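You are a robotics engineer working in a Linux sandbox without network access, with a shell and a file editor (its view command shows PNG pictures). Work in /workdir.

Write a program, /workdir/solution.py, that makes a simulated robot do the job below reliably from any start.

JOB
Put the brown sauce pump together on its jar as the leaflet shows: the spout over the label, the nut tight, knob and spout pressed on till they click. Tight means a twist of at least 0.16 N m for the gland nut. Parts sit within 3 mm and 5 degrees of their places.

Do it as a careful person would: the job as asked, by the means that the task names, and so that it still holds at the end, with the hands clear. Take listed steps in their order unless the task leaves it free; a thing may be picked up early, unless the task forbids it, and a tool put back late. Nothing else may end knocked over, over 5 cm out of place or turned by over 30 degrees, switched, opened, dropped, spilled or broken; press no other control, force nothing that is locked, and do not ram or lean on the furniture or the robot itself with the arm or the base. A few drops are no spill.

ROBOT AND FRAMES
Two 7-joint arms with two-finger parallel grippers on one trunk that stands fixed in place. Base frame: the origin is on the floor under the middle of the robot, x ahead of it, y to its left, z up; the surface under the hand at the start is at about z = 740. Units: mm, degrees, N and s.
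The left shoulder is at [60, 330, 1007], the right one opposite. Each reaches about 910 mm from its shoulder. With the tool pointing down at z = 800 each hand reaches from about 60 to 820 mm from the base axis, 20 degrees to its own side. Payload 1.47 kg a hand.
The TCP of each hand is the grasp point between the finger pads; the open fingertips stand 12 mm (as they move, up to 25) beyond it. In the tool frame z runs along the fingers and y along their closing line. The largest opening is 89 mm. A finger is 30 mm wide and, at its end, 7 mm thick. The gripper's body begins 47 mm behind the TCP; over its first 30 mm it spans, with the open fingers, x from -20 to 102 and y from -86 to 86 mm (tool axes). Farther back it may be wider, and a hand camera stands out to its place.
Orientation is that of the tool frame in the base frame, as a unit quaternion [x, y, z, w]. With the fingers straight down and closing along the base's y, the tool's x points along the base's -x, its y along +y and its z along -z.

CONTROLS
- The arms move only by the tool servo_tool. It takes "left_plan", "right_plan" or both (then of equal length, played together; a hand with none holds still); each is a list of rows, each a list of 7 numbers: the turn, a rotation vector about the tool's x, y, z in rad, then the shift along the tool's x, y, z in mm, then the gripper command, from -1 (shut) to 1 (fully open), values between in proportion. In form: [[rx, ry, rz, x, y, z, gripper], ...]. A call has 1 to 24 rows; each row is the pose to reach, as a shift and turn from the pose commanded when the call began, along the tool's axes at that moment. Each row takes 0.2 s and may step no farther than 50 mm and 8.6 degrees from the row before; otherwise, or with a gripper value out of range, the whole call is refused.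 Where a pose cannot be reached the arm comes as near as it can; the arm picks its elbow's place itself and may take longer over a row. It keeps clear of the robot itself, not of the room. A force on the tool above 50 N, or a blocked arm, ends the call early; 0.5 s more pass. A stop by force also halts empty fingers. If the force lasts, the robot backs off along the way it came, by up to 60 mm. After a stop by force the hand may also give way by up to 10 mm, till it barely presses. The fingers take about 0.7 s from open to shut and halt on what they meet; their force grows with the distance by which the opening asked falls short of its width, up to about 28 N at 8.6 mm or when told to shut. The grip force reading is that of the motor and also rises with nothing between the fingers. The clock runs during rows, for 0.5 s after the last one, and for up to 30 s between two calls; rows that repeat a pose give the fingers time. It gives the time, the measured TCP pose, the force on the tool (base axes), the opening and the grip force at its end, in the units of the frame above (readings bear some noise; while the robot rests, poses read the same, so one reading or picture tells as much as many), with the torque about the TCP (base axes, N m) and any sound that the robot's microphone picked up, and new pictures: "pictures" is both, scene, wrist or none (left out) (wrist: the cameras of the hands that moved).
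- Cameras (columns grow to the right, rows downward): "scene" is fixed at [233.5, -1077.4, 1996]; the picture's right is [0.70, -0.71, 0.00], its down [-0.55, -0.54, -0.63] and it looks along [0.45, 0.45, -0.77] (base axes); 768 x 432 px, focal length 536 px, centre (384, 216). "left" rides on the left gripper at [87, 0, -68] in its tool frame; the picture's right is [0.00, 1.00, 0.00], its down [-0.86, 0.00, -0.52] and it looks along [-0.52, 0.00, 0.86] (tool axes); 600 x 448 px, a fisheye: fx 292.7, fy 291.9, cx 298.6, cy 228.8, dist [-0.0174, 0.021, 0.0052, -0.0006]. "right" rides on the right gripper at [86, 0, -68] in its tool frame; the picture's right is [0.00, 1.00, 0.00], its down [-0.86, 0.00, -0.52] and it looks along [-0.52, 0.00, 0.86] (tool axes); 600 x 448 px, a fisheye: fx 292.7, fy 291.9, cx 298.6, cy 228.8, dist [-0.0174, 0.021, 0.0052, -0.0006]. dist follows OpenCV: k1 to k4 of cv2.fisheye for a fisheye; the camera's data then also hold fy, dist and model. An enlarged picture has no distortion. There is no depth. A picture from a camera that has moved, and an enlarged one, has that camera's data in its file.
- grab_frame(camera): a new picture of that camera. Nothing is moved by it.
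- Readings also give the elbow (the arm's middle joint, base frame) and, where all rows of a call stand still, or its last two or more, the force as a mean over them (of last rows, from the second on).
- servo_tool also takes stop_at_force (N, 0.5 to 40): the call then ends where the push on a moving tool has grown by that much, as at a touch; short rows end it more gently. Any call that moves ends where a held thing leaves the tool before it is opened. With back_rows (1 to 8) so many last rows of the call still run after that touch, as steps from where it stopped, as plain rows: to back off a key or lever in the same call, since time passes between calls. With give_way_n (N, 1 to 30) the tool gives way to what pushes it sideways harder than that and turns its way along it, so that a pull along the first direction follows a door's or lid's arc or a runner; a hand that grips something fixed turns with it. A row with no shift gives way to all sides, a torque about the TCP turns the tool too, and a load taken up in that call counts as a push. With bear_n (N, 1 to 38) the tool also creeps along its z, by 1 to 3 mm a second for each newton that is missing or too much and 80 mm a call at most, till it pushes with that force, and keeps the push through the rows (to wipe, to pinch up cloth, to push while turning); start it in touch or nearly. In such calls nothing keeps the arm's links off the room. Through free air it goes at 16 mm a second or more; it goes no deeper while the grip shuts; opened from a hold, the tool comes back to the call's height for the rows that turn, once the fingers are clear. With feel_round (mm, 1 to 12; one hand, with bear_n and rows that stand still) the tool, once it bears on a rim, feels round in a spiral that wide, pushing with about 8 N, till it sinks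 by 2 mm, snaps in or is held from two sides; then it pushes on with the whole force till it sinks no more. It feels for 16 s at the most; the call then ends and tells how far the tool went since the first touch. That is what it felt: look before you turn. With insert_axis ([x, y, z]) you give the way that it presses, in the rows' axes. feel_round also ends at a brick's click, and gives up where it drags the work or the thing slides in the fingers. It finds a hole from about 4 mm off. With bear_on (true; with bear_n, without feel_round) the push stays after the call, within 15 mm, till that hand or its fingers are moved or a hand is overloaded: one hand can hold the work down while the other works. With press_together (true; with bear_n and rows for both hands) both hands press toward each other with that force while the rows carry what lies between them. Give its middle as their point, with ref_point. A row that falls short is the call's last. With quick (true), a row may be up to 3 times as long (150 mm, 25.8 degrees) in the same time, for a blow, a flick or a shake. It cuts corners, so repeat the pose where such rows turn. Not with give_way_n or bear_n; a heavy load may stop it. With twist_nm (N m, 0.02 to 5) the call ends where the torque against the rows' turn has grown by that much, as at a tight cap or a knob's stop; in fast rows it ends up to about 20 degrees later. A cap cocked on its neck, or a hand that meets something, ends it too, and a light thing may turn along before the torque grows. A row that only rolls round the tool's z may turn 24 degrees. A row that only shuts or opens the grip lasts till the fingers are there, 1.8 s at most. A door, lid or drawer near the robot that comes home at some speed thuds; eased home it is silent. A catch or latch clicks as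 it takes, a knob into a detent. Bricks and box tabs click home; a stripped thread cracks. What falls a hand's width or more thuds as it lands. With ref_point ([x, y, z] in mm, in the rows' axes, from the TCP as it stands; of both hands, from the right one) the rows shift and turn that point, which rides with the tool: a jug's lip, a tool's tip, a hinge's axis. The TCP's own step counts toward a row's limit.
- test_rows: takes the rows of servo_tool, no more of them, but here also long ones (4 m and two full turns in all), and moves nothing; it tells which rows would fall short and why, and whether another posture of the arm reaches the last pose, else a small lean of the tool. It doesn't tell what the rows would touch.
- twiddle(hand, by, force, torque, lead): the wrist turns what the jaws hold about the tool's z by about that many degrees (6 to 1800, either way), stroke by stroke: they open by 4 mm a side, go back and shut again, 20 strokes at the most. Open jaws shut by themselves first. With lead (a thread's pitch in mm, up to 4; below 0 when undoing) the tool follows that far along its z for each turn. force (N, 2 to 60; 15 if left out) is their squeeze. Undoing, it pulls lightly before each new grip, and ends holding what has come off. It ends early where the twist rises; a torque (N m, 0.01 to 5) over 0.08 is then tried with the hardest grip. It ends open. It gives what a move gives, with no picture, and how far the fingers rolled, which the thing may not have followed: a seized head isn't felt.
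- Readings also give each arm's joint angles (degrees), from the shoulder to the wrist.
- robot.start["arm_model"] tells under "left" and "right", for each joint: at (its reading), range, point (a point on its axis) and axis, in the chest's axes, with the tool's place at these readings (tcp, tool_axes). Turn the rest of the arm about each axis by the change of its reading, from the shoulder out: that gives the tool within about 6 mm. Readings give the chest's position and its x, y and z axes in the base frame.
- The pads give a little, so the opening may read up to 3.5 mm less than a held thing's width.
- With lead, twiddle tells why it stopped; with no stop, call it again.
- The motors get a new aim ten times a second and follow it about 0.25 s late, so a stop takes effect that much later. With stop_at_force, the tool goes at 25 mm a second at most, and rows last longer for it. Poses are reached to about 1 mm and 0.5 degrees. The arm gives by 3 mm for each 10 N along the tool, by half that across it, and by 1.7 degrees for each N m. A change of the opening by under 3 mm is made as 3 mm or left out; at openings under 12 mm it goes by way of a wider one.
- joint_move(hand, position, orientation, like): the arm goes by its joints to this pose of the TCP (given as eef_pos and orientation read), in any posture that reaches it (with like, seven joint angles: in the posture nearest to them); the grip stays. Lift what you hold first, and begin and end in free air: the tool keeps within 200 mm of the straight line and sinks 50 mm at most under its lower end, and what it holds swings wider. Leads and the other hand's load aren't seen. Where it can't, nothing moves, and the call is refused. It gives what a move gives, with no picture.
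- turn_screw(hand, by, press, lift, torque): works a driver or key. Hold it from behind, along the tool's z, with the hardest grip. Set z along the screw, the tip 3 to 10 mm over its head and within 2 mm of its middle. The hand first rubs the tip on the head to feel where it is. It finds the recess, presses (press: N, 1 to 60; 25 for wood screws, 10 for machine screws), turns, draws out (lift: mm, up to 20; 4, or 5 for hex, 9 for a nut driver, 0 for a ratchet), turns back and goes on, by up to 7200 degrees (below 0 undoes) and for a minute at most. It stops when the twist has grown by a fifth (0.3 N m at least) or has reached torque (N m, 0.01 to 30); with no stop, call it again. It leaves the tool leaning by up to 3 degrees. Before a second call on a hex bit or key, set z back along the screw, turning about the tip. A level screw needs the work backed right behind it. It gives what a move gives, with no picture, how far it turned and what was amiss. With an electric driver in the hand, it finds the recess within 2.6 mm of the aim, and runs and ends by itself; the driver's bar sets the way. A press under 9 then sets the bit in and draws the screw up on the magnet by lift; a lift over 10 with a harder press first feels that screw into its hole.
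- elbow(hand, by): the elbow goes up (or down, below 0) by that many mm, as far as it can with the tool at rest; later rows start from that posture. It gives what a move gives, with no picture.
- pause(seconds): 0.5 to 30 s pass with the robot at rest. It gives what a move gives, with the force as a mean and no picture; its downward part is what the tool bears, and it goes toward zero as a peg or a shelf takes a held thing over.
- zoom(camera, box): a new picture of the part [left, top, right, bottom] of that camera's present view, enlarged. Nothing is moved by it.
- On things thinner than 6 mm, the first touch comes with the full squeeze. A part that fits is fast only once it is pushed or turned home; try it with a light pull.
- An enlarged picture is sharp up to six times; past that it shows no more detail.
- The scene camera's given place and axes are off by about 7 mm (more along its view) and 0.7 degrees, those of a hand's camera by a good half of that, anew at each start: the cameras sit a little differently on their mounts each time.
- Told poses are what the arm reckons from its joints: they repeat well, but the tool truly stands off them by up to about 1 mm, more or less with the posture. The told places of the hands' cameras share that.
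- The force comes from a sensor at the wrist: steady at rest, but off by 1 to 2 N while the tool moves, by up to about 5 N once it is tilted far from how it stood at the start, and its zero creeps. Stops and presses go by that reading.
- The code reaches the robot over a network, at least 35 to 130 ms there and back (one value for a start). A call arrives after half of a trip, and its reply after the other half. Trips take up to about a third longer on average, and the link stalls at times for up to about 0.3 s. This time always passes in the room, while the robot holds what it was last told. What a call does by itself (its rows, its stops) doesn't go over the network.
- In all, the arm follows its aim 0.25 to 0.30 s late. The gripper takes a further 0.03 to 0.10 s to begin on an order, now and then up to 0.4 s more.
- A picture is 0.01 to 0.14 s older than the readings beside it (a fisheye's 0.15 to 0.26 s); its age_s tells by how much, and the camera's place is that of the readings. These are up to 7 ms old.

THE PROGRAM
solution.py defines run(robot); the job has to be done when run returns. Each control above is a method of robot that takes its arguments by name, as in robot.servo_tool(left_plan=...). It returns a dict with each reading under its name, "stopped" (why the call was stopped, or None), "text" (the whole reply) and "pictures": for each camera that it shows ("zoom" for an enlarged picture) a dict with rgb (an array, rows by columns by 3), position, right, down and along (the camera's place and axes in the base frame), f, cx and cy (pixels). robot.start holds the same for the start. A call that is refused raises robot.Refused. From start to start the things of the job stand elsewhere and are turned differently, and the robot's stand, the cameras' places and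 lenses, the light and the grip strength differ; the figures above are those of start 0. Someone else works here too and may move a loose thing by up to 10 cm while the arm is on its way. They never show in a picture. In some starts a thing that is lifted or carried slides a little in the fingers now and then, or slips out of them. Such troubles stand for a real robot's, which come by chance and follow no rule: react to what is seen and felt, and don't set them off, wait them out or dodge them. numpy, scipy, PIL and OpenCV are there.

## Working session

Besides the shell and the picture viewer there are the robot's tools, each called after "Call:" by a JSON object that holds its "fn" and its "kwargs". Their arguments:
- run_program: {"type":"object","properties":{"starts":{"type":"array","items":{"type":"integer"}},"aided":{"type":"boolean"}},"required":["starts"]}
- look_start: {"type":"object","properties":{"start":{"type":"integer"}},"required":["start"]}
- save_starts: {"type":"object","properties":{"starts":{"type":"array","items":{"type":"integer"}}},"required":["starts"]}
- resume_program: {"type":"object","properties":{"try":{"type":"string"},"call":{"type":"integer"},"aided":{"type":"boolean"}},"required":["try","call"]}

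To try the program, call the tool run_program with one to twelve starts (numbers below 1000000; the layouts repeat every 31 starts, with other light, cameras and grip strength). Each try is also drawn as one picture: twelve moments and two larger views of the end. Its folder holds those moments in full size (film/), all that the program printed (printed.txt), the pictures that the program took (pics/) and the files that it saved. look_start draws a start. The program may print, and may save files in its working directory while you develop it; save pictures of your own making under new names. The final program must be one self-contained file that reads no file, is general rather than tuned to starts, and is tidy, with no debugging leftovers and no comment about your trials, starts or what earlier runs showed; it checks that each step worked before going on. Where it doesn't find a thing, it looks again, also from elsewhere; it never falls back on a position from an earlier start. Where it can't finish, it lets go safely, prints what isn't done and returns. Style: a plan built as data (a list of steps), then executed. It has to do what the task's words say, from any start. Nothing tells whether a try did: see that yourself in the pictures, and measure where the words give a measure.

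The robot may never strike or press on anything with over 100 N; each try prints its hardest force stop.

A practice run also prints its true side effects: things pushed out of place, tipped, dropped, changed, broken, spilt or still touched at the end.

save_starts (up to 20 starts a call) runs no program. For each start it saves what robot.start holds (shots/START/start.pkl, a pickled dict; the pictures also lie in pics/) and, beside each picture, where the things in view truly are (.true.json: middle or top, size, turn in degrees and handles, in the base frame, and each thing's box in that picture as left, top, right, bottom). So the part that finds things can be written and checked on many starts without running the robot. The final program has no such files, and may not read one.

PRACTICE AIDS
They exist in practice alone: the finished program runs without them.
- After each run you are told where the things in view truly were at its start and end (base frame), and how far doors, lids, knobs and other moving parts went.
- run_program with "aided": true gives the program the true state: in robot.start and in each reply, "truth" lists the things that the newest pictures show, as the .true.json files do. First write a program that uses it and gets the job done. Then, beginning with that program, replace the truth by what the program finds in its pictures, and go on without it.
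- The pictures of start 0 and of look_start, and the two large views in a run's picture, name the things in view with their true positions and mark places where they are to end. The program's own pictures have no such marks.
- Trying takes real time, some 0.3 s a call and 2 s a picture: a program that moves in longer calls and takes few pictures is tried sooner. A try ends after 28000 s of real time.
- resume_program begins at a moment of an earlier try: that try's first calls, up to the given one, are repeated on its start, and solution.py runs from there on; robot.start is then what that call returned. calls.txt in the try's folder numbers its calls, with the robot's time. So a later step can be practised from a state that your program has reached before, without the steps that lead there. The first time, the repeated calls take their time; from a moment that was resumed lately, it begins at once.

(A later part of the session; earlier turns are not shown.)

Call:
{"fn": "run_program", "kwargs": {"starts": [129,130,131,132,133,134,135,136], "aided": true}}

```text
start 129: the program ran to its end; ended at 2628 s after 1108 calls; force stops 0; side effects: none; picture: runs/060_start129/film.png
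truly, at the start (base frame, mm): brown sauce jar middle [649.0, -72.0, 787.0], turned 88.0 degrees; sauce pump lid middle [717.0, 170.0, 774.0], turned -71.0 degrees; barrel seal middle [564.0, -215.0, 765.0], turned -84.0 degrees; pump barrel middle [502.0, 249.0, 797.0], turned -52.0 degrees; valve ball middle [598.0, 99.0, 774.0], turned -71.0 degrees; pump spring middle [677.0, -328.0, 790.0], turned -84.0 degrees; pump plunger middle [766.0, -319.0, 795.0], turned -84.0 degrees; rod guide middle [571.0, -285.0, 768.0], turned -84.0 degrees; gland nut middle [641.0, -227.0, 780.0], turned -84.0 degrees; plunger knob middle [584.0, -352.0, 774.0], turned -84.0 degrees; pump spout middle [728.0, -212.0, 784.0], turned -84.0 degrees; blue drying board middle [668.0, 175.0, 754.0], turned -71.0 degrees; blue peg board middle [671.0, -274.0, 761.0], turned -84.0 degrees
truly, at the end (base frame, mm): brown sauce jar middle [396.0, 37.0, 787.0], turned -90.0 degrees; sauce pump lid middle [397.0, 38.0, 841.0], turned -90.0 degrees; pump plunger middle [418.0, 38.0, 873.0], turned -80.0 degrees; gland nut middle [419.0, 38.0, 867.0], turned -86.0 degrees; plunger knob middle [418.0, 38.0, 925.0], turned -76.0 degrees; pump spout middle [348.0, 23.0, 846.0], turned 100.0 degrees; blue peg board middle [671.0, -274.0, 761.0], turned -84.0 degrees
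press the spout in: the spout has slipped out of the fingers
press the spout in: the spout has slipped out of the fingers
press the spout in: the spout is not to be seen
press the spout in: the spout has slipped out of the fingers
press the spout in: the hand met something above the spout
press the spout in: the hand met something above the spout
press the spout in: the hand met something above the spout
press the spout in: the hand met something above the spout
press the spout in: the hand met something above the spout
press the spout in: the hand met something above the spout
Not done: press the spout in; take the hands away

start 130: the program ran to its end; ended at 1858 s after 877 calls; force stops 0; side effects: pump spout is still touched; picture: runs/060_start130/film.png
truly, at the start (base frame, mm): brown sauce jar middle [554.0, 128.0, 787.0], turned 5.0 degrees; sauce pump lid middle [622.0, 316.0, 774.0], turned -97.0 degrees; barrel seal middle [486.0, -43.0, 765.0], turned -90.0 degrees; pump barrel middle [382.0, 401.0, 797.0], turned 178.0 degrees; valve ball middle [484.0, 302.0, 774.0], turned -97.0 degrees; pump spring middle [586.0, -168.0, 790.0], turned -90.0 degrees; pump plunger middle [676.0, -169.0, 795.0], turned -90.0 degrees; rod guide middle [486.0, -113.0, 768.0], turned -90.0 degrees; gland nut middle [561.0, -63.0, 780.0], turned -90.0 degrees; plunger knob middle [491.0, -181.0, 774.0], turned -90.0 degrees; pump spout middle [650.0, -59.0, 784.0], turned -90.0 degrees; blue peg board middle [586.0, -113.0, 761.0], turned -90.0 degrees
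truly, at the end (base frame, mm): brown sauce jar middle [384.0, 85.0, 787.0], turned -91.0 degrees; sauce pump lid middle [384.0, 86.0, 841.0], turned -90.0 degrees; gland nut middle [406.0, 86.0, 867.0], turned -91.0 degrees; pump spout middle [357.0, -422.0, 1029.0], turned 92.0 degrees; blue drying board middle [579.0, 341.0, 754.0], turned -97.0 degrees
press the spout in: the spout has slipped out of the fingers
press the spout in: the spout is not to be seen
press the spout in: the spout has slipped out of the fingers
press the spout in: the right arm does not reach that far
press the spout in: the right arm does not reach that far
press the spout in: the right arm does not reach that far
press the spout in: the right arm does not reach that far
press the spout in: the right arm does not reach that far
press the spout in: the right arm does not reach that far
press the spout in: the right arm does not reach that far
Not done: press the spout in; take the hands away

start 131: the program ran to its end; ended at 1592 s after 775 calls; force stops 0; side effects: none; picture: runs/060_start131/film.png
truly, at the start (base frame, mm): brown sauce jar middle [678.0, 175.0, 787.0], turned 158.0 degrees; sauce pump lid middle [705.0, 380.0, 774.0], turned -90.0 degrees; barrel seal middle [528.0, -26.0, 765.0], turned -91.0 degrees; pump barrel middle [534.0, 564.0, 797.0], turned 41.0 degrees; valve ball middle [570.0, 350.0, 774.0], turned -90.0 degrees; pump spring middle [626.0, -153.0, 790.0], turned -91.0 degrees; pump plunger middle [716.0, -155.0, 795.0], turned -91.0 degrees; rod guide middle [527.0, -96.0, 768.0], turned -91.0 degrees; gland nut middle [603.0, -48.0, 780.0], turned -91.0 degrees; plunger knob middle [531.0, -164.0, 774.0], turned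 -91.0 degrees; pump spout middle [691.0, -44.0, 784.0], turned -91.0 degrees; blue peg board middle [627.0, -98.0, 761.0], turned -91.0 degrees
truly, at the end (base frame, mm): brown sauce jar middle [375.0, 46.0, 787.0], turned -90.0 degrees; sauce pump lid middle [376.0, 46.0, 841.0], turned -90.0 degrees; gland nut middle [398.0, 46.0, 867.0], turned -87.0 degrees; plunger knob middle [397.0, 46.0, 925.0], turned -91.0 degrees; pump spout middle [438.0, -25.0, 748.0], turned 103.0 degrees; blue drying board middle [660.0, 400.0, 754.0], turned -90.0 degrees
press the spout in: the spout has slipped out of the fingers
press the spout in: the spout has slipped out of the fingers
press the spout in: the hand met something above the spout
press the spout in: the hand met something above the spout
press the spout in: the hand met something above the spout
press the spout in: the hand met something above the spout
press the spout in: the hand met something above the spout
press the spout in: the hand met something above the spout
press the spout in: the hand met something above the spout
press the spout in: the hand met something above the spout
Not done: press the spout in; take the hands away

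start 132: the program ran to its end; ended at 7318 s after 2331 calls; force stops 0; side effects: pump spout is still touched; picture: runs/060_start132/film.png
truly, at the start (base frame, mm): brown sauce jar middle [590.0, 61.0, 787.0], turned -50.0 degrees; sauce pump lid middle [655.0, 330.0, 774.0], turned -90.0 degrees; barrel seal middle [458.0, -134.0, 765.0], turned -78.0 degrees; pump barrel middle [397.0, 284.0, 797.0], turned -147.0 degrees; valve ball middle [520.0, 300.0, 774.0], turned -90.0 degrees; pump spring middle [581.0, -236.0, 790.0], turned -78.0 degrees; pump plunger middle [669.0, -218.0, 795.0], turned -78.0 degrees; rod guide middle [472.0, -202.0, 768.0], turned -78.0 degrees; gland nut middle [535.0, -138.0, 780.0], turned -78.0 degrees; plunger knob middle [490.0, -268.0, 774.0], turned -78.0 degrees; pump spout middle [621.0, -116.0, 784.0], turned -78.0 degrees; blue peg board middle [570.0, -182.0, 761.0], turned -78.0 degrees; blue drying board middle [610.0, 350.0, 754.0], turned -90.0 degrees
truly, at the end (base frame, mm): brown sauce jar middle [395.0, 33.0, 787.0], turned -90.0 degrees; sauce pump lid middle [395.0, 34.0, 841.0], turned -91.0 degrees; gland nut middle [417.0, 34.0, 867.0], turned -73.0 degrees; pump spout middle [188.0, -83.0, 748.0], turned 137.0 degrees; blue drying board middle [610.0, 350.0, 754.0], turned -90.0 degrees; blue peg board middle [570.0, -182.0, 761.0], turned -78.0 degrees
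press the spout in: the spout has slipped out of the fingers
press the spout in: the spout has slipped out of the fingers
press the spout in: the spout is not to be seen
press the spout in: the spout is not to be seen
press the spout in: the spout is not to be seen
press the spout in: the spout is not to be seen
press the spout in: the spout is not to be seen
press the spout in: the spout is not to be seen
press the spout in: the spout is not to be seen
press the spout in: the spout is not to be seen
Not done: press the spout in; take the hands away

start 133: the program ran to its end; ended at 1026 s after 604 calls; force stops 0; side effects: none; picture: runs/060_start133/film.png
truly, at the start (base frame, mm): brown sauce jar middle [714.0, 0.0, 787.0], turned -177.0 degrees; sauce pump lid middle [755.0, 230.0, 774.0], turned -90.0 degrees; barrel seal middle [567.0, -189.0, 765.0], turned -91.0 degrees; pump barrel middle [551.0, 347.0, 797.0], turned -118.0 degrees; valve ball middle [620.0, 200.0, 774.0], turned -90.0 degrees; pump spring middle [665.0, -316.0, 790.0], turned -91.0 degrees; pump plunger middle [755.0, -317.0, 795.0], turned -91.0 degrees; rod guide middle [566.0, -259.0, 768.0], turned -91.0 degrees; gland nut middle [642.0, -210.0, 780.0], turned -91.0 degrees; plunger knob middle [570.0, -327.0, 774.0], turned -91.0 degrees; pump spout middle [731.0, -207.0, 784.0], turned -91.0 degrees; blue peg board middle [666.0, -261.0, 761.0], turned -91.0 degrees
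truly, at the end (base frame, mm): brown sauce jar middle [395.0, 35.0, 787.0], turned -90.0 degrees; sauce pump lid middle [396.0, 36.0, 841.0], turned -90.0 degrees; pump plunger middle [419.0, 37.0, 873.0], turned -95.0 degrees; rod guide middle [418.0, 37.0, 874.0], turned -89.0 degrees; gland nut middle [418.0, 36.0, 867.0], turned -92.0 degrees; plunger knob middle [419.0, 37.0, 925.0], turned -85.0 degrees; pump spout middle [324.0, 36.0, 878.0], turned -90.0 degrees; blue peg board middle [666.0, -261.0, 761.0], turned -91.0 degrees
lay the lid on the jar: the lid does not sit in the fingers as it was taken
press the spout in: row 1 steps farther than a row can; nothing moved
The pump is put together.

start 134: the program ran to its end; ended at 7595 s after 2429 calls; force stops 0; side effects: pump spout on the floor; picture: runs/060_start134/film.png
truly, at the start (base frame, mm): brown sauce jar middle [710.0, 105.0, 787.0], turned 32.0 degrees; sauce pump lid middle [755.0, 330.0, 774.0], turned -90.0 degrees; barrel seal middle [597.0, -64.0, 765.0], turned -103.0 degrees; pump barrel middle [435.0, 282.0, 797.0], turned 167.0 degrees; valve ball middle [620.0, 300.0, 774.0], turned -90.0 degrees; pump spring middle [667.0, -208.0, 790.0], turned -103.0 degrees; pump plunger middle [754.0, -229.0, 795.0], turned -103.0 degrees; rod guide middle [581.0, -132.0, 768.0], turned -103.0 degrees; gland nut middle [666.0, -100.0, 780.0], turned -103.0 degrees; plunger knob middle [571.0, -200.0, 774.0], turned -103.0 degrees; pump spout middle [753.0, -115.0, 784.0], turned -103.0 degrees; blue peg board middle [679.0, -155.0, 761.0], turned -103.0 degrees; blue drying board middle [710.0, 350.0, 754.0], turned -90.0 degrees
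truly, at the end (base frame, mm): brown sauce jar middle [395.0, 35.0, 787.0], turned -90.0 degrees; sauce pump lid middle [396.0, 36.0, 841.0], turned -89.0 degrees; gland nut middle [418.0, 36.0, 867.0], turned -101.0 degrees; plunger knob middle [418.0, 37.0, 925.0], turned -102.0 degrees; pump spout middle [241.0, -336.0, 8.0], turned -40.0 degrees; blue drying board middle [710.0, 350.0, 754.0], turned -90.0 degrees
press the spout in: the spout has slipped out of the fingers
press the spout in: the spout has not clicked
press the spout in: the spout is not to be seen
press the spout in: the spout is not to be seen
press the spout in: the spout is not to be seen
press the spout in: the spout is not to be seen
press the spout in: the spout is not to be seen
press the spout in: the spout is not to be seen
press the spout in: the spout is not to be seen
press the spout in: the spout is not to be seen
Not done: press the spout in; take the hands away

start 135: the program ran to its end; ended at 1562 s after 813 calls; force stops 0; side effects: none; picture: runs/060_start135/film.png
truly, at the start (base frame, mm): brown sauce jar middle [645.0, 53.0, 787.0], turned -1.0 degrees; sauce pump lid middle [651.0, 274.0, 774.0], turned -90.0 degrees; barrel seal middle [475.0, -132.0, 765.0], turned -84.0 degrees; pump barrel middle [394.0, 366.0, 797.0], turned 112.0 degrees; valve ball middle [516.0, 245.0, 774.0], turned -90.0 degrees; pump spring middle [587.0, -246.0, 790.0], turned -84.0 degrees; pump plunger middle [677.0, -237.0, 795.0], turned -84.0 degrees; rod guide middle [482.0, -202.0, 768.0], turned -84.0 degrees; gland nut middle [552.0, -144.0, 780.0], turned -84.0 degrees; plunger knob middle [494.0, -269.0, 774.0], turned -84.0 degrees; pump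 spout middle [639.0, -130.0, 784.0], turned -84.0 degrees; blue drying board middle [607.0, 294.0, 754.0], turned -90.0 degrees; blue peg board middle [582.0, -191.0, 761.0], turned -84.0 degrees
truly, at the end (base frame, mm): brown sauce jar middle [394.0, 35.0, 787.0], turned -90.0 degrees; sauce pump lid middle [395.0, 34.0, 841.0], turned -89.0 degrees; pump plunger middle [418.0, 36.0, 873.0], turned -94.0 degrees; rod guide middle [417.0, 36.0, 874.0], turned -83.0 degrees; gland nut middle [417.0, 35.0, 867.0], turned -74.0 degrees; plunger knob middle [418.0, 36.0, 925.0], turned -83.0 degrees; pump spout middle [323.0, 35.0, 878.0], turned -91.0 degrees; blue drying board middle [607.0, 294.0, 754.0], turned -90.0 degrees; blue peg board middle [582.0, -191.0, 761.0], turned -84.0 degrees
stand the plunger on the spring: the plunger has slipped out of the fingers
set the nut on the neck: the fingers missed the gland nut
press the spout in: the spout has slipped out of the fingers
press the spout in: the spout has slipped out of the fingers
press the spout in: the spout has slipped out of the fingers
press the spout in: the spout has slipped out of the fingers
press the spout in: the spout has slipped out of the fingers
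The pump is put together.

start 136: the program ran to its end; ended at 8044 s after 2652 calls; force stops 0; side effects: pump spout on the floor; picture: runs/060_start136/film.png
truly, at the start (base frame, mm): brown sauce jar middle [647.0, 128.0, 787.0], turned 58.0 degrees; sauce pump lid middle [705.0, 380.0, 774.0], turned -90.0 degrees; barrel seal middle [517.0, -41.0, 765.0], turned -92.0 degrees; pump barrel middle [503.0, 364.0, 797.0], turned -16.0 degrees; valve ball middle [570.0, 350.0, 774.0], turned -90.0 degrees; pump spring middle [612.0, -170.0, 790.0], turned -92.0 degrees; pump plunger middle [702.0, -174.0, 795.0], turned -92.0 degrees; rod guide middle [514.0, -111.0, 768.0], turned -92.0 degrees; gland nut middle [591.0, -64.0, 780.0], turned -92.0 degrees; plunger knob middle [517.0, -180.0, 774.0], turned -92.0 degrees; pump spout middle [680.0, -63.0, 784.0], turned -92.0 degrees; blue peg board middle [614.0, -115.0, 761.0], turned -92.0 degrees; blue drying board middle [660.0, 400.0, 754.0], turned -90.0 degrees
truly, at the end (base frame, mm): brown sauce jar middle [373.0, 37.0, 787.0], turned -92.0 degrees; sauce pump lid middle [375.0, 36.0, 841.0], turned -91.0 degrees; gland nut middle [397.0, 36.0, 867.0], turned -90.0 degrees; pump spout middle [95.0, -312.0, 8.0], turned -61.0 degrees; blue drying board middle [660.0, 400.0, 754.0], turned -90.0 degrees
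press the spout in: the spout has slipped out of the fingers
press the spout in: the spout has slipped out of the fingers
press the spout in: the spout is not to be seen
press the spout in: the spout is not to be seen
press the spout in: the spout is not to be seen
press the spout in: the spout is not to be seen
press the spout in: the spout is not to be seen
press the spout in: the spout is not to be seen
press the spout in: the spout is not to be seen
press the spout in: the spout is not to be seen
Not done: press the spout in; take the hands away
```

```bash
cd /workdir && for s in 129 130 131 132 133 134 135 136; do echo "#### $s"; awk '/== press the spout in/{f=1} f' runs/060_start$s/log.txt | grep -E "DROPPED|SETBACK|side_grip|examine.*OK|close_on|left the tool|let_go|see_held.*sup|WORLD spout|press_home|enter|touch" | awk '!/see_held/ || 1' | cut -c1-200 | grep -v see_held | head -32; done
```

```text
#### 129
[809 #514]    close_on right spout w 9.9 yaw -174 lean 9 reach 53 err [ 0.1 -0.2 -0.5] F [ 0.5 -0.3  0.3]
[812 #516] !! DROPPED spout [ 760.9 -207.3  781.1]
[813 #517] !! SETBACK the spout has slipped out of the fingers
[813 #518]   WORLD spout [728.0, -212.0] z[739.0, 829.0] yaw -84.0 tilt 9 -> [743.0, -194.0] z[755.0, 782.0] yaw 142.0 tilt 96
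[929 #561]    examine v71 spout at [ 744. -194.  768.] -> OK [ 743.6 -193.4  768.4] tilt 96 sup 0.76 n 940 TRUE [743.0, -194.0, 768.0] tilt 96 12s
[929 #561]    side_grip right yaw -38 hold [11.  -0.  20.4] lean -21 -> 75
[961 #568]    close_on right spout w 17.6 yaw -38 lean 21 reach 55 err [-0.2 -0.3  0.2] F [ 0.5 -0.6  0. ]
[1006 #583]      . servo_tool {} p [390.6, 23.5, 966.8] F [0.8, -1.0, 0.4] Tz -0.02 w 0.0 | stopped in row 12 (right hand): the held thing left the tool; the commanded pose is now the measured one []
[1006 #583] !! SETBACK the spout has slipped out of the fingers
[1006 #584]   WORLD spout [743.0, -194.0] z[755.0, 782.0] yaw 142.0 tilt 96 -> [357.0, 26.0] z[831.0, 899.0] yaw 161.0 tilt 134
[1698 #789] !! SETBACK the spout is not to be seen
[1827 #832]    examine v105 spout at [360.  30. 847.] -> OK [357.2  26.8 865.6] tilt 135 sup 0.76 n 1035 TRUE [357.0, 26.0, 865.0] tilt 134 29s
[1827 #832]    side_grip right yaw -20 hold [ 0.  -0.  17.4] lean -21 -> 75
[1870 #839]    close_on right spout w 9.9 yaw -20 lean 21 reach 242 err [-1.1  0.   0.3] F [-1.5 -0.8  3.7]
[1892 #845]      . touch [370.5, -189.5, 778.5] F [1.1, 0.3, 0.1] 
[1892 #845]    let_go foot [ 405.1 -209.1  794.4] F [1.1 0.3 0.1]
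[1936 #871]    examine v109 spout at [ 366. -222.  768.] -> OK [ 373.5 -228.   748.1] tilt 96 sup 0.72 n 938 TRUE [373.0, -228.0, 748.0] tilt 96 27s
[1936 #871]    side_grip right yaw -33 hold [11.   0.  21.3] lean -21 -> 75
[1980 #882]    close_on right spout w 17.6 yaw -33 lean 21 reach 411 err [ 0.4 -0.5 -0.1] F [1.2 0.2 0.3]
[2021 #896]      . servo_tool {} p [388.7, 22.2, 963.4] F [1.2, 0.0, 0.7] Tz 0.07 w 0.0 | stopped in row 13 (right hand): the held thing left the tool; the commanded pose is now the measured one []
[2021 #896] !! SETBACK the spout has slipped out of the fingers
[2021 #897]   WORLD spout [357.0, 26.0] z[831.0, 899.0] yaw 161.0 tilt 134 -> [344.0, 20.0] z[833.0, 860.0] yaw 101.0 tilt 96
[2191 #956]    examine v120 spout at [346.  20. 847.] -> OK [344.4  19.7 847.3] tilt 96 sup 0.69 n 946 TRUE [344.0, 20.0, 846.0] tilt 96 23s
[2191 #956]    side_grip left yaw 101 hold [-7.   0.  27.4] lean -21 -> -21
[2226 #959]      . touch [375.6, 17.9, 910.9] F [0.3, 0.4, -0.8] 
[2226 #959] !! SETBACK the hand met something above the spout
[2262 #984]    examine v124 spout at [345.  20. 847.] -> OK [348.   22.5 847.2] tilt 96 sup 0.71 n 946 TRUE [348.0, 23.0, 846.0] tilt 96 37s
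[2262 #984]    side_grip right yaw -80 hold [11.  -0.  27.4] lean 7 -> 7
[2298 #986]      . touch [379.7, 22.3, 954.3] F [0.7, -0.2, 1.4] 
[2298 #986] !! SETBACK the hand met something above the spout
[2298 #987]   WORLD spout [344.0, 20.0] z[833.0, 860.0] yaw 101.0 tilt 96 -> [348.0, 23.0] z[833.0, 860.0] yaw 100.0 tilt 96
[2341 #1013]    examine v128 spout at [349.  23. 847.] -> OK [348.1  22.4 847.2] tilt 96 sup 0.71 n 948 TRUE [348.0, 23.0, 846.0] tilt 96 36s
#### 130
[721 #505]    close_on right spout w 9.9 yaw -180 lean 9 reach 82 err [-0.6  0.2  0.7] F [-0.5  0.3  1.4]
[727 #509] !! DROPPED spout [566.3 -11.2 826.1]
[728 #510] !! SETBACK the spout has slipped out of the fingers
[728 #511]   WORLD spout [650.0, -59.0] z[739.0, 829.0] yaw -90.0 tilt 9 -> [500.0, -6.0] z[727.0, 816.0] yaw 94.0 tilt 127
[1343 #699] !! SETBACK the spout is not to be seen
[1646 #791]    examine v97 spout at [499. -10. 748.] -> OK [501.   -5.4 771.3] tilt 125 sup 0.63 n 1051 TRUE [500.0, -6.0, 771.0] tilt 127 24s
[1646 #791]    side_grip right yaw -228 hold [-0.  -0.  27.1] lean 14 -> 14
[1684 #797]    close_on right spout w 9.9 yaw -228 lean 14 reach 148 err [-0.  -0.3  0.5] F [0.1 0.8 1.1]
[1693 #799]      . servo_tool {} p [376.0, -100.7, 929.5] F [0.0, 0.8, 1.3] Tz -0.03 w 0.0 | stopped in row 14 (right hand): the held thing left the tool; the commanded pose is now the measured one ['
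[1693 #799] !! SETBACK the spout has slipped out of the fingers
[1693 #800]   WORLD spout [500.0, -6.0] z[727.0, 816.0] yaw 94.0 tilt 127 -> [382.0, -154.0] z[735.0, 762.0] yaw 62.0 tilt 96
[1762 #832]    examine v102 spout at [ 383. -152.  748.] -> OK [ 382.2 -151.4  748.4] tilt 96 sup 0.77 n 1009 TRUE [382.0, -154.0, 748.0] tilt 96 12s
[1762 #832]    side_grip right yaw -120 hold [ 6.   0.  19.3] lean 0 -> 0
[1792 #840]    close_on right spout w 9.9 yaw -120 lean 0 reach 347 err [-0.   0.3  0.7] F [0.2 0.5 1.3]
[1804 #843] !! SETBACK the right arm does not reach that far
[1804 #844]   WORLD spout [382.0, -154.0] z[735.0, 762.0] yaw 62.0 tilt 96 -> [535.0, 92.0] z[889.0, 919.0] yaw -2.0 tilt 94
[1811 #848] !! SETBACK the right arm does not reach that far
[1811 #849]   WORLD spout [535.0, 92.0] z[889.0, 919.0] yaw -2.0 tilt 94 -> [536.0, 91.0] z[896.0, 925.0] yaw -2.0 tilt 94
[1816 #852] !! SETBACK the right arm does not reach that far
[1816 #853]   WORLD spout [536.0, 91.0] z[896.0, 925.0] yaw -2.0 tilt 94 -> [536.0, 91.0] z[900.0, 929.0] yaw -2.0 tilt 94
[1823 #857] !! SETBACK the right arm does not reach that far
[1828 #861] !! SETBACK the right arm does not reach that far
[1834 #866] !! SETBACK the right arm does not reach that far
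[1839 #870] !! SETBACK the right arm does not reach that far
#### 131
[781 #493]    close_on right spout w 9.9 yaw -181 lean 9 reach 40 err [-0.4 -0.   0. ] F [-0.2 -0.3  0.8]
[786 #496] !! DROPPED spout [610.4 -20.8 819. ]
[788 #497] !! SETBACK the spout has slipped out of the fingers
[788 #498]   WORLD spout [691.0, -44.0] z[739.0, 829.0] yaw -91.0 tilt 9 -> [544.0, -36.0] z[755.0, 782.0] yaw 48.0 tilt 96
[847 #527]    examine v67 spout at [534. -24. 768.] -> OK [545.4 -36.3 768.4] tilt 96 sup 0.68 n 993 TRUE [544.0, -36.0, 768.0] tilt 96 14s
[847 #527]    side_grip left yaw 48 hold [11.  -0.  20.4] lean -21 -> 75
[875 #532]    close_on left spout w 17.2 yaw 48 lean 21 reach 82 err [-0.1 -0.3  0.4] F [ 0.7 -0.6  0. ]
[883 #534]      . servo_tool {} p [490.6, -23.9, 987.8] F [0.6, -0.2, 0.4] Tz -0.01 w 0.0 | stopped in row 9 (left hand): the held thing left the tool; the commanded pose is now the measured one []
[883 #534] !! SETBACK the spout has slipped out of the fingers
[883 #535]   WORLD spout [544.0, -36.0] z[755.0, 782.0] yaw 48.0 tilt 96 -> [437.0, -25.0] z[736.0, 761.0] yaw 0.0 tilt 89
[936 #562]    examine v72 spout at [439. -19. 748.] -> OK [438.6 -24.4 748.4] tilt 96 sup 0.68 n 788 TRUE [438.0, -25.0, 748.0] tilt 96 26s
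[936 #562]    side_grip left yaw 103 hold [11.   0.  27.4] lean -21 -> 75
[975 #565]      . touch [470.5, -25.6, 788.7] F [0.4, -0.6, 1.3] 
[975 #565] !! SETBACK the hand met something above the spout
[975 #566]   WORLD spout [437.0, -25.0] z[736.0, 761.0] yaw 0.0 tilt 89 -> [438.0, -25.0] z[735.0, 762.0] yaw 103.0 tilt 96
[1018 #591]    examine v76 spout at [438. -25. 748.] -> OK [438.4 -24.4 748.4] tilt 96 sup 0.79 n 798 TRUE [438.0, -25.0, 748.0] tilt 96 37s
[1018 #591]    side_grip right yaw -257 hold [-7.   0.  27.4] lean 0 -> 0
[1067 #596]      . touch [472.3, -32.3, 785.1] F [0.4, -0.3, 1.4] 
[1067 #596] !! SETBACK the hand met something above the spout
[1114 #623]    examine v80 spout at [438. -24. 748.] -> OK [438.7 -24.6 748.4] tilt 96 sup 0.60 n 794 TRUE [438.0, -25.0, 748.0] tilt 96 42s
[1114 #623]    side_grip right yaw -77 hold [-7.  -0.  27.4] lean 28 -> 28
[1153 #625]      . touch [472.7, -32.2, 789.1] F [-1.0, -0.6, 1.1] 
[1153 #625] !! SETBACK the hand met something above the spout
[1194 #651]    examine v84 spout at [439. -25. 748.] -> OK [438.6 -24.4 748.4] tilt 96 sup 0.75 n 797 TRUE [438.0, -25.0, 748.0] tilt 96 42s
[1194 #651]    side_grip left yaw 103 hold [11.   0.  27.4] lean -28 -> 68
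[1238 #654]      . touch [471.5, -28.1, 789.2] F [0.8, 0.2, 1.1] 
[1238 #654] !! SETBACK the hand met something above the spout
[1281 #680]    examine v88 spout at [439. -25. 748.] -> OK [438.5 -24.3 748.4] tilt 96 sup 0.74 n 797 TRUE [438.0, -25.0, 748.0] tilt 96 40s
[1281 #680]    side_grip right yaw -77 hold [-7.   0.  27.4] lean 14 -> 14
[1321 #683]      . touch [470.6, -24.9, 787.9] F [-0.4, -0.7, 2.0] 
[1321 #683] !! SETBACK the hand met something above the spout
[1364 #709]    examine v92 spout at [438. -23. 748.] -> OK [438.7 -24.4 748.4] tilt 96 sup 0.71 n 792 TRUE [438.0, -25.0, 748.0] tilt 96 37s
#### 132
[734 #475]    close_on right spout w 9.9 yaw -169 lean 8 reach 131 err [-0.1  0.  -0.1] F [-1.7  0.1  0. ]
[738 #478] !! DROPPED spout [611.8 -92.1 798.3]
[739 #479] !! SETBACK the spout has slipped out of the fingers
[739 #480]   WORLD spout [621.0, -115.0] z[739.0, 829.0] yaw -78.0 tilt 9 -> [552.0, 1.0] z[735.0, 762.0] yaw 61.0 tilt 96
[797 #509]    examine v67 spout at [551.  -0. 748.] -> OK [552.    0.3 748.4] tilt 96 sup 0.62 n 1004 TRUE [552.0, 1.0, 748.0] tilt 96 13s
[797 #509]    side_grip left yaw 61 hold [11.   0.  20.4] lean -21 -> 75
[829 #518]    close_on left spout w 17.7 yaw 61 lean 21 reach 83 err [ 0.1  0.3 -0. ] F [ 0.   0.2 -0.5]
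[876 #533]      . servo_tool {} p [355.0, 57.7, 918.3] F [-0.3, -0.1, -0.6] Tz 0.04 w 0.0 | stopped in row 6 (left hand): the held thing left the tool; the commanded pose is now the measured one ['hea
[876 #533] !! SETBACK the spout has slipped out of the fingers
[876 #534]   WORLD spout [552.0, 1.0] z[735.0, 762.0] yaw 61.0 tilt 96 -> [159.0, -65.0] z[734.0, 768.0] yaw 117.0 tilt 99
[1554 #731] !! SETBACK the spout is not to be seen
[1554 #732]   WORLD spout [159.0, -65.0] z[734.0, 768.0] yaw 117.0 tilt 99 -> [162.0, -69.0] z[735.0, 762.0] yaw 103.0 tilt 96
[2323 #955] !! SETBACK the spout is not to be seen
[2323 #956]   WORLD spout [162.0, -69.0] z[735.0, 762.0] yaw 103.0 tilt 96 -> [167.0, -73.0] z[735.0, 762.0] yaw 106.0 tilt 96
[3128 #1167] !! SETBACK the spout is not to be seen
[3128 #1168]   WORLD spout [167.0, -73.0] z[735.0, 762.0] yaw 106.0 tilt 96 -> [170.0, -76.0] z[735.0, 762.0] yaw 111.0 tilt 96
[3922 #1392] !! SETBACK the spout is not to be seen
[3922 #1393]   WORLD spout [170.0, -76.0] z[735.0, 762.0] yaw 111.0 tilt 96 -> [174.0, -79.0] z[735.0, 762.0] yaw 117.0 tilt 96
[4807 #1635] !! SETBACK the spout is not to be seen
[4807 #1636]   WORLD spout [174.0, -79.0] z[735.0, 762.0] yaw 117.0 tilt 96 -> [179.0, -82.0] z[735.0, 762.0] yaw 124.0 tilt 96
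[5588 #1864] !! SETBACK the spout is not to be seen
[5588 #1865]   WORLD spout [179.0, -82.0] z[735.0, 762.0] yaw 124.0 tilt 96 -> [183.0, -83.0] z[735.0, 762.0] yaw 130.0 tilt 96
[6572 #2127] !! SETBACK the spout is not to be seen
[6572 #2128]   WORLD spout [183.0, -83.0] z[735.0, 762.0] yaw 130.0 tilt 96 -> [186.0, -84.0] z[735.0, 762.0] yaw 135.0 tilt 96
[7279 #2327] !! SETBACK the spout is not to be seen
#### 133
[752 #490]    close_on right spout w 10.1 yaw -181 lean 9 reach 51 err [ 0.3 -0.1 -0.2] F [-0.3 -0.3  0.2]
[756 #492]      . servo_tool {} p [672.3, -163.1, 885.3] F [-0.1, 0.1, 0.7] Tz -0.01 w 0.0 | stopped in row 10 (right hand): the held thing left the tool; the commanded pose is now the measured one []
[756 #493]   WORLD spout [731.0, -207.0] z[739.0, 829.0] yaw -91.0 tilt 9 -> [664.0, -196.0] z[755.0, 796.0] yaw 47.0 tilt 105
[820 #523]    examine v65 spout at [ 665. -194.  768.] -> OK [ 667.1 -194.   768.4] tilt 96 sup 0.70 n 990 TRUE [665.0, -193.0, 768.0] tilt 96 14s
[820 #523]    side_grip right yaw -137 hold [ 0.   0.  19.3] lean 0 -> 0
[848 #528]    close_on right spout w 10.1 yaw -137 lean 0 reach 89 err [-0.1 -0.2  0.5] F [-0.1 -0.2  0.4]
[864 #533]      . touch [380.0, -149.6, 767.5] F [0.5, 0.2, 0.2] 
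[864 #533]    let_go foot [ 426.  -149.7  752.7] F [0.5 0.2 0.2]
[913 #560]    examine v69 spout at [ 388. -118.  749.] -> OK [ 386.7 -119.4  748.4] tilt 96 sup 0.79 n 1006 TRUE [385.0, -119.0, 748.0] tilt 96 26s
[913 #560]    side_grip left yaw 3 hold [11.   0.  20.4] lean -21 -> 75
[958 #569]    close_on left spout w 18.0 yaw 3 lean 21 reach 183 err [ 0.2 -0.  -0.3] F [ 0.2 -0.7  0. ]
[1007 #589]    enter probe [-0.1  0.1  0. ] mouth [356.1  36.6 850.9] foot [355.6  36.1 843.5] F [-0.7 -0.3 -0.8]
[1012 #594]    press_home True F [-2.8  1.6 12.3] foot [356.5  37.  837.9]
[1012 #594]    let_go foot [356.5  37.  837.9] F [-2.8  1.6 12.3]
[1022 #601]   WORLD spout [664.0, -196.0] z[755.0, 796.0] yaw 47.0 tilt 105 -> [324.0, 36.0] z[839.0, 917.0] yaw -90.0 tilt 0
#### 134
[719 #440]    close_on right spout w 10.0 yaw -193 lean 13 reach 25 err [ 0.4 -0.8 -0.3] F [-0.8 -0.9  0.4]
[721 #442] !! DROPPED spout [ 784.5 -123.1  781.1]
[722 #443] !! SETBACK the spout has slipped out of the fingers
[722 #444]   WORLD spout [753.0, -115.0] z[739.0, 829.0] yaw -103.0 tilt 9 -> [752.0, -136.0] z[755.0, 782.0] yaw 32.0 tilt 96
[814 #482]    examine v64 spout at [ 753. -137.  768.] -> OK [ 753.2 -136.6  768.4] tilt 96 sup 0.65 n 1006 TRUE [752.0, -136.0, 768.0] tilt 96 27s
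[814 #482]    examine v65 spout at [ 759. -116.  783.] -> OK [ 753.  -136.5  769. ] tilt 96 sup 0.60 n 1002 TRUE [752.0, -136.0, 768.0] tilt 96 53s
[814 #482]    side_grip right yaw -148 hold [-7.   0.  20.2] lean 7 -> 7
[854 #491]    close_on right spout w 18.8 yaw -148 lean 7 reach 23 err [ 0.2 -0.  -0.1] F [-0.2 -0.5  0.3]
[872 #496]      . touch [379.7, -149.9, 768.4] F [-0.8, -0.6, 0.3] 
[872 #496]    let_go foot [ 415.3 -129.3  752.4] F [-0.8 -0.6  0.3]
[919 #522]    examine v69 spout at [ 366. -122.  748.] -> OK [ 367.7 -121.5  748.4] tilt 96 sup 0.73 n 991 TRUE [367.0, -121.0, 748.0] tilt 96 27s
[919 #522]    side_grip right yaw -151 hold [-0.   0.  19.3] lean 0 -> 0
[960 #531]    close_on right spout w 10.0 yaw -151 lean 0 reach 359 err [-0.2  0.2  0.3] F [-0.7 -0.3  0.5]
[988 #538]      . touch [619.7, 90.2, 767.0] F [-0.8, -0.4, 0.1] 
[988 #538]    let_go foot [659.3 113.1 752.1] F [-0.8 -0.4  0.1]
[1035 #564]    examine v73 spout at [611. 120. 748.] -> OK [610.2 120.5 748.4] tilt 96 sup 0.75 n 945 TRUE [610.0, 120.0, 748.0] tilt 96 26s
[1035 #564]    side_grip left yaw 32 hold [11.   0.  20.6] lean -21 -> 75
[1079 #575]    close_on left spout w 17.6 yaw 32 lean 21 reach 156 err [ 0.   0.3 -0.4] F [ 0.3 -0.8 -0.7]
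[1134 #599]      . touch [355.3, 58.4, 886.4] F [0.3, -0.5, -1.0] 
[1134 #599]    enter probe [0.1 0.2 0. ] mouth [355.6  36.  850.8] foot [355.7  36.  845.8] F [ 0.3 -0.5 -1. ]
[1135 #600]      . touch [355.1, 58.4, 885.6] F [0.3, -0.6, -0.3] 
[1146 #610]    press_home False F [-3.4 -4.3 31.6] foot [355.7  28.7 842.3]
[1146 #610]    let_go foot [355.7  28.7 842.3] F [-3.4 -4.3 31.6]
[1148 #612] !! SETBACK the spout has not clicked
[1148 #613]   WORLD spout [752.0, -136.0] z[755.0, 782.0] yaw 32.0 tilt 96 -> [241.0, -336.0] z[-5.0, 22.0] yaw -40.0 tilt 96
[1888 #838] !! SETBACK the spout is not to be seen
[2645 #1061] !! SETBACK the spout is not to be seen
[3556 #1311] !! SETBACK the spout is not to be seen
[4385 #1538] !! SETBACK the spout is not to be seen
[5147 #1747] !! SETBACK the spout is not to be seen
[6003 #1986] !! SETBACK the spout is not to be seen
[6818 #2210] !! SETBACK the spout is not to be seen
#### 135
[815 #520]    close_on right spout w 10.1 yaw -174 lean 8 reach 118 err [-0.2  0.5  0. ] F [-0.1 -0.6  0.1]
[826 #524] !! DROPPED spout [441.  -20.  927.4]
[827 #525] !! SETBACK the spout has slipped out of the fingers
[827 #526]   WORLD spout [639.0, -130.0] z[739.0, 829.0] yaw -84.0 tilt 9 -> [367.0, -213.0] z[735.0, 762.0] yaw 64.0 tilt 96
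[883 #554]    examine v74 spout at [ 369. -214.  748.] -> OK [ 367.  -214.6  748.4] tilt 96 sup 0.54 n 948 TRUE [367.0, -213.0, 748.0] tilt 96 13s
[883 #554]    side_grip right yaw -115 hold [11.  -0.  20.4] lean -21 -> 75
[905 #558]    close_on right spout w 17.5 yaw -115 lean 21 reach 303 err [-0.2  0.2 -0.1] F [-0.2  0.   0. ]
[907 #559]      . servo_tool {} p [392.5, -208.9, 816.1] F [-0.1, 0.0, -0.1] Tz 0.02 w 0.0 | stopped in row 8 (right hand): the held thing left the tool; the commanded pose is now the measured one []
[907 #559] !! SETBACK the spout has slipped out of the fingers
[907 #560]   WORLD spout [367.0, -213.0] z[735.0, 762.0] yaw 64.0 tilt 96 -> [358.0, -239.0] z[735.0, 761.0] yaw 89.0 tilt 95
[1008 #600]    examine v80 spout at [ 360. -242.  748.] -> OK [ 358.4 -239.4  748.4] tilt 96 sup 0.63 n 946 TRUE [358.0, -238.0, 748.0] tilt 96 12s
[1008 #600]    side_grip right yaw -102 hold [11.   0.  20.4] lean -21 -> 75
[1029 #604]    close_on right spout w 17.5 yaw -102 lean 21 reach 331 err [ 0.4 -0.1 -0.1] F [ 0.1 -0.2 -0.1]
[1044 #607]      . servo_tool {} p [325.1, 11.8, 980.6] F [-0.7, -0.2, 0.7] Tz -0.08 w 0.0 | stopped in row 18 (right hand): the held thing left the tool; the commanded pose is now the measured one []
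[1044 #607] !! SETBACK the spout has slipped out of the fingers
[1044 #608]   WORLD spout [358.0, -239.0] z[735.0, 761.0] yaw 89.0 tilt 95 -> [299.0, 120.0] z[741.0, 797.0] yaw 146.0 tilt 109
[1109 #639]    examine v85 spout at [294. 137. 748.] -> OK [292.8 136.2 748.4] tilt 96 sup 0.59 n 937 TRUE [292.0, 136.0, 748.0] tilt 96 13s
[1109 #639]    side_grip right yaw -76 hold [-0.   0.  19.3] lean 0 -> 0
[1139 #646]    close_on right spout w 10.1 yaw -76 lean 0 reach 185 err [-0.3  0.3 -0.3] F [-0.1 -0.2  0.1]
[1145 #647]      . servo_tool {} p [341.9, 131.1, 976.7] F [-0.1, -0.2, 0.0] Tz -0.01 w 0.0 | stopped in row 24 (right hand): the held thing left the tool; the commanded pose is now the measured one [
[1145 #647] !! SETBACK the spout has slipped out of the fingers
[1145 #648]   WORLD spout [299.0, 120.0] z[741.0, 797.0] yaw 146.0 tilt 109 -> [387.0, 140.0] z[728.0, 778.0] yaw 65.0 tilt 79
[1251 #689]    examine v91 spout at [369. 166. 748.] -> OK [380.8 159.8 748.4] tilt 96 sup 0.65 n 995 TRUE [381.0, 159.0, 748.0] tilt 96 14s
[1251 #689]    side_grip right yaw -49 hold [-0.  -0.  21.1] lean -7 -> -7
[1282 #697]    close_on right spout w 10.1 yaw -49 lean 7 reach 158 err [ 0.2 -0.4 -0.2] F [ 0.  -0.4  0.1]
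[1313 #705]      . touch [339.5, -370.7, 768.3] F [-0.4, -0.3, -0.3] 
[1313 #705]    let_go foot [ 377.2 -392.7  752.6] F [-0.4 -0.3 -0.3]
[1357 #731]    examine v95 spout at [ 329. -400.  748.] -> OK [ 328.  -399.2  748.5] tilt 96 sup 0.71 n 985 TRUE [327.0, -399.0, 748.0] tilt 96 27s
[1357 #731]    side_grip right yaw -32 hold [11.  -0.  20.4] lean -21 -> 75
[1396 #736]    close_on right spout w 17.8 yaw -32 lean 21 reach 515 err [ 0.1 -0.3 -0.7] F [-0.3 -0.5  0.1]
[1397 #737]      . servo_tool {} p [340.0, -365.5, 816.1] F [-0.1, -0.1, -0.3] Tz 0.0 w 0.0 | stopped in row 6 (right hand): the held thing left the tool; the commanded pose is now the measured one []
[1397 #737] !! SETBACK the spout has slipped out of the fingers
#### 136
[735 #460]    close_on right spout w 9.9 yaw -182 lean 8 reach 55 err [ 0.2  0.2 -0.1] F [-0.4  0.2  0.2]
[747 #465] !! DROPPED spout [446.3   2.2 936.9]
[749 #466] !! SETBACK the spout has slipped out of the fingers
[749 #467]   WORLD spout [680.0, -63.0] z[739.0, 829.0] yaw -92.0 tilt 9 -> [520.0, 10.0] z[731.0, 783.0] yaw -72.0 tilt 97
[808 #496]    examine v66 spout at [532.   4. 748.] -> OK [519.    9.6 755.8] tilt 96 sup 0.76 n 980 TRUE [520.0, 10.0, 757.0] tilt 97 26s
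[808 #496]    side_grip left yaw 220 hold [11.   0.  21.6] lean -21 -> 75
[858 #508]    close_on left spout w 18.0 yaw 220 lean 21 reach 157 err [-0.3  0.2 -0.1] F [-0.5 -0.2  0.2]
[900 #528]      . touch [325.6, 66.1, 889.4] F [-2.2, -0.9, -0.8] 
[918 #539]      . touch [326.3, 65.7, 889.4] F [-1.8, -1.1, -0.7] 
[936 #550]      . touch [325.7, 66.8, 889.4] F [-1.7, -1.2, -0.3] 
[949 #555]      . touch [326.4, 66.1, 889.3] F [-1.7, -0.9, -0.5] 
[974 #564]      . touch [326.1, 66.1, 889.3] F [-2.0, -1.5, -1.1] 
[999 #575]      . touch [326.6, 66.9, 889.4] F [-1.6, -1.1, -1.2] 
[1025 #586]      . touch [325.1, 66.2, 889.4] F [-0.9, -1.3, -0.5] 
[1051 #597]      . touch [326.5, 65.3, 889.3] F [-1.1, -1.2, -0.5] 
[1078 #608]      . touch [325.7, 67.3, 889.7] F [-0.4, -1.5, -0.8] 
[1106 #619]      . touch [326.8, 65.4, 889.3] F [-0.9, -1.5, -0.5] 
[1131 #628]      . touch [325.8, 65.7, 889.5] F [-1.0, -1.4, -1.0] 
[1159 #639]      . touch [325.9, 67.3, 889.6] F [-0.8, -1.9, -1.0] 
[1185 #650]      . touch [325.6, 67.1, 889.7] F [-0.8, -1.6, -0.8] 
[1212 #661]      . touch [326.9, 66.6, 889.5] F [-0.6, -1.2, -0.6] 
[1238 #672]      . touch [324.7, 65.6, 889.5] F [-1.1, -1.3, -0.9] 
[1264 #683]      . touch [327.1, 65.0, 889.1] F [-0.4, -1.0, -1.0] 
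[1289 #694]      . touch [326.2, 64.9, 889.4] F [-1.4, -1.5, -0.8] 
[1314 #705]      . touch [326.8, 67.9, 888.7] F [-1.5, -1.7, -1.0] 
[1338 #715]      . touch [325.2, 67.9, 889.0] F [-0.8, -1.9, -1.1] 
[1365 #726]      . touch [327.5, 65.7, 888.8] F [-0.7, -1.8, -1.1] 
[1386 #731]      . touch [325.2, 65.7, 888.9] F [-1.2, -1.3, -1.5] 
[1406 #736]      . touch [327.0, 67.3, 888.7] F [-0.7, -1.7, -1.9] 
[1431 #747]      . touch [324.6, 65.9, 888.7] F [-1.0, -1.7, -1.2] 
[1453 #753]    enter probe [ 0.7 -1.9  0. ] mouth [332.6  44.  851.9] foot [333.3  41.5 845.2] F [-1.3 -1.9 -1.9]
[1459 #759]      . servo_tool {} p [326.9, 65.7, 871.5] F [-1.0, -2.1, -1.8] Tz 0.22 w 0.0 | stopped in row 2 (left hand): the held thing left the tool; the commanded pose is now the measured one ['he
```

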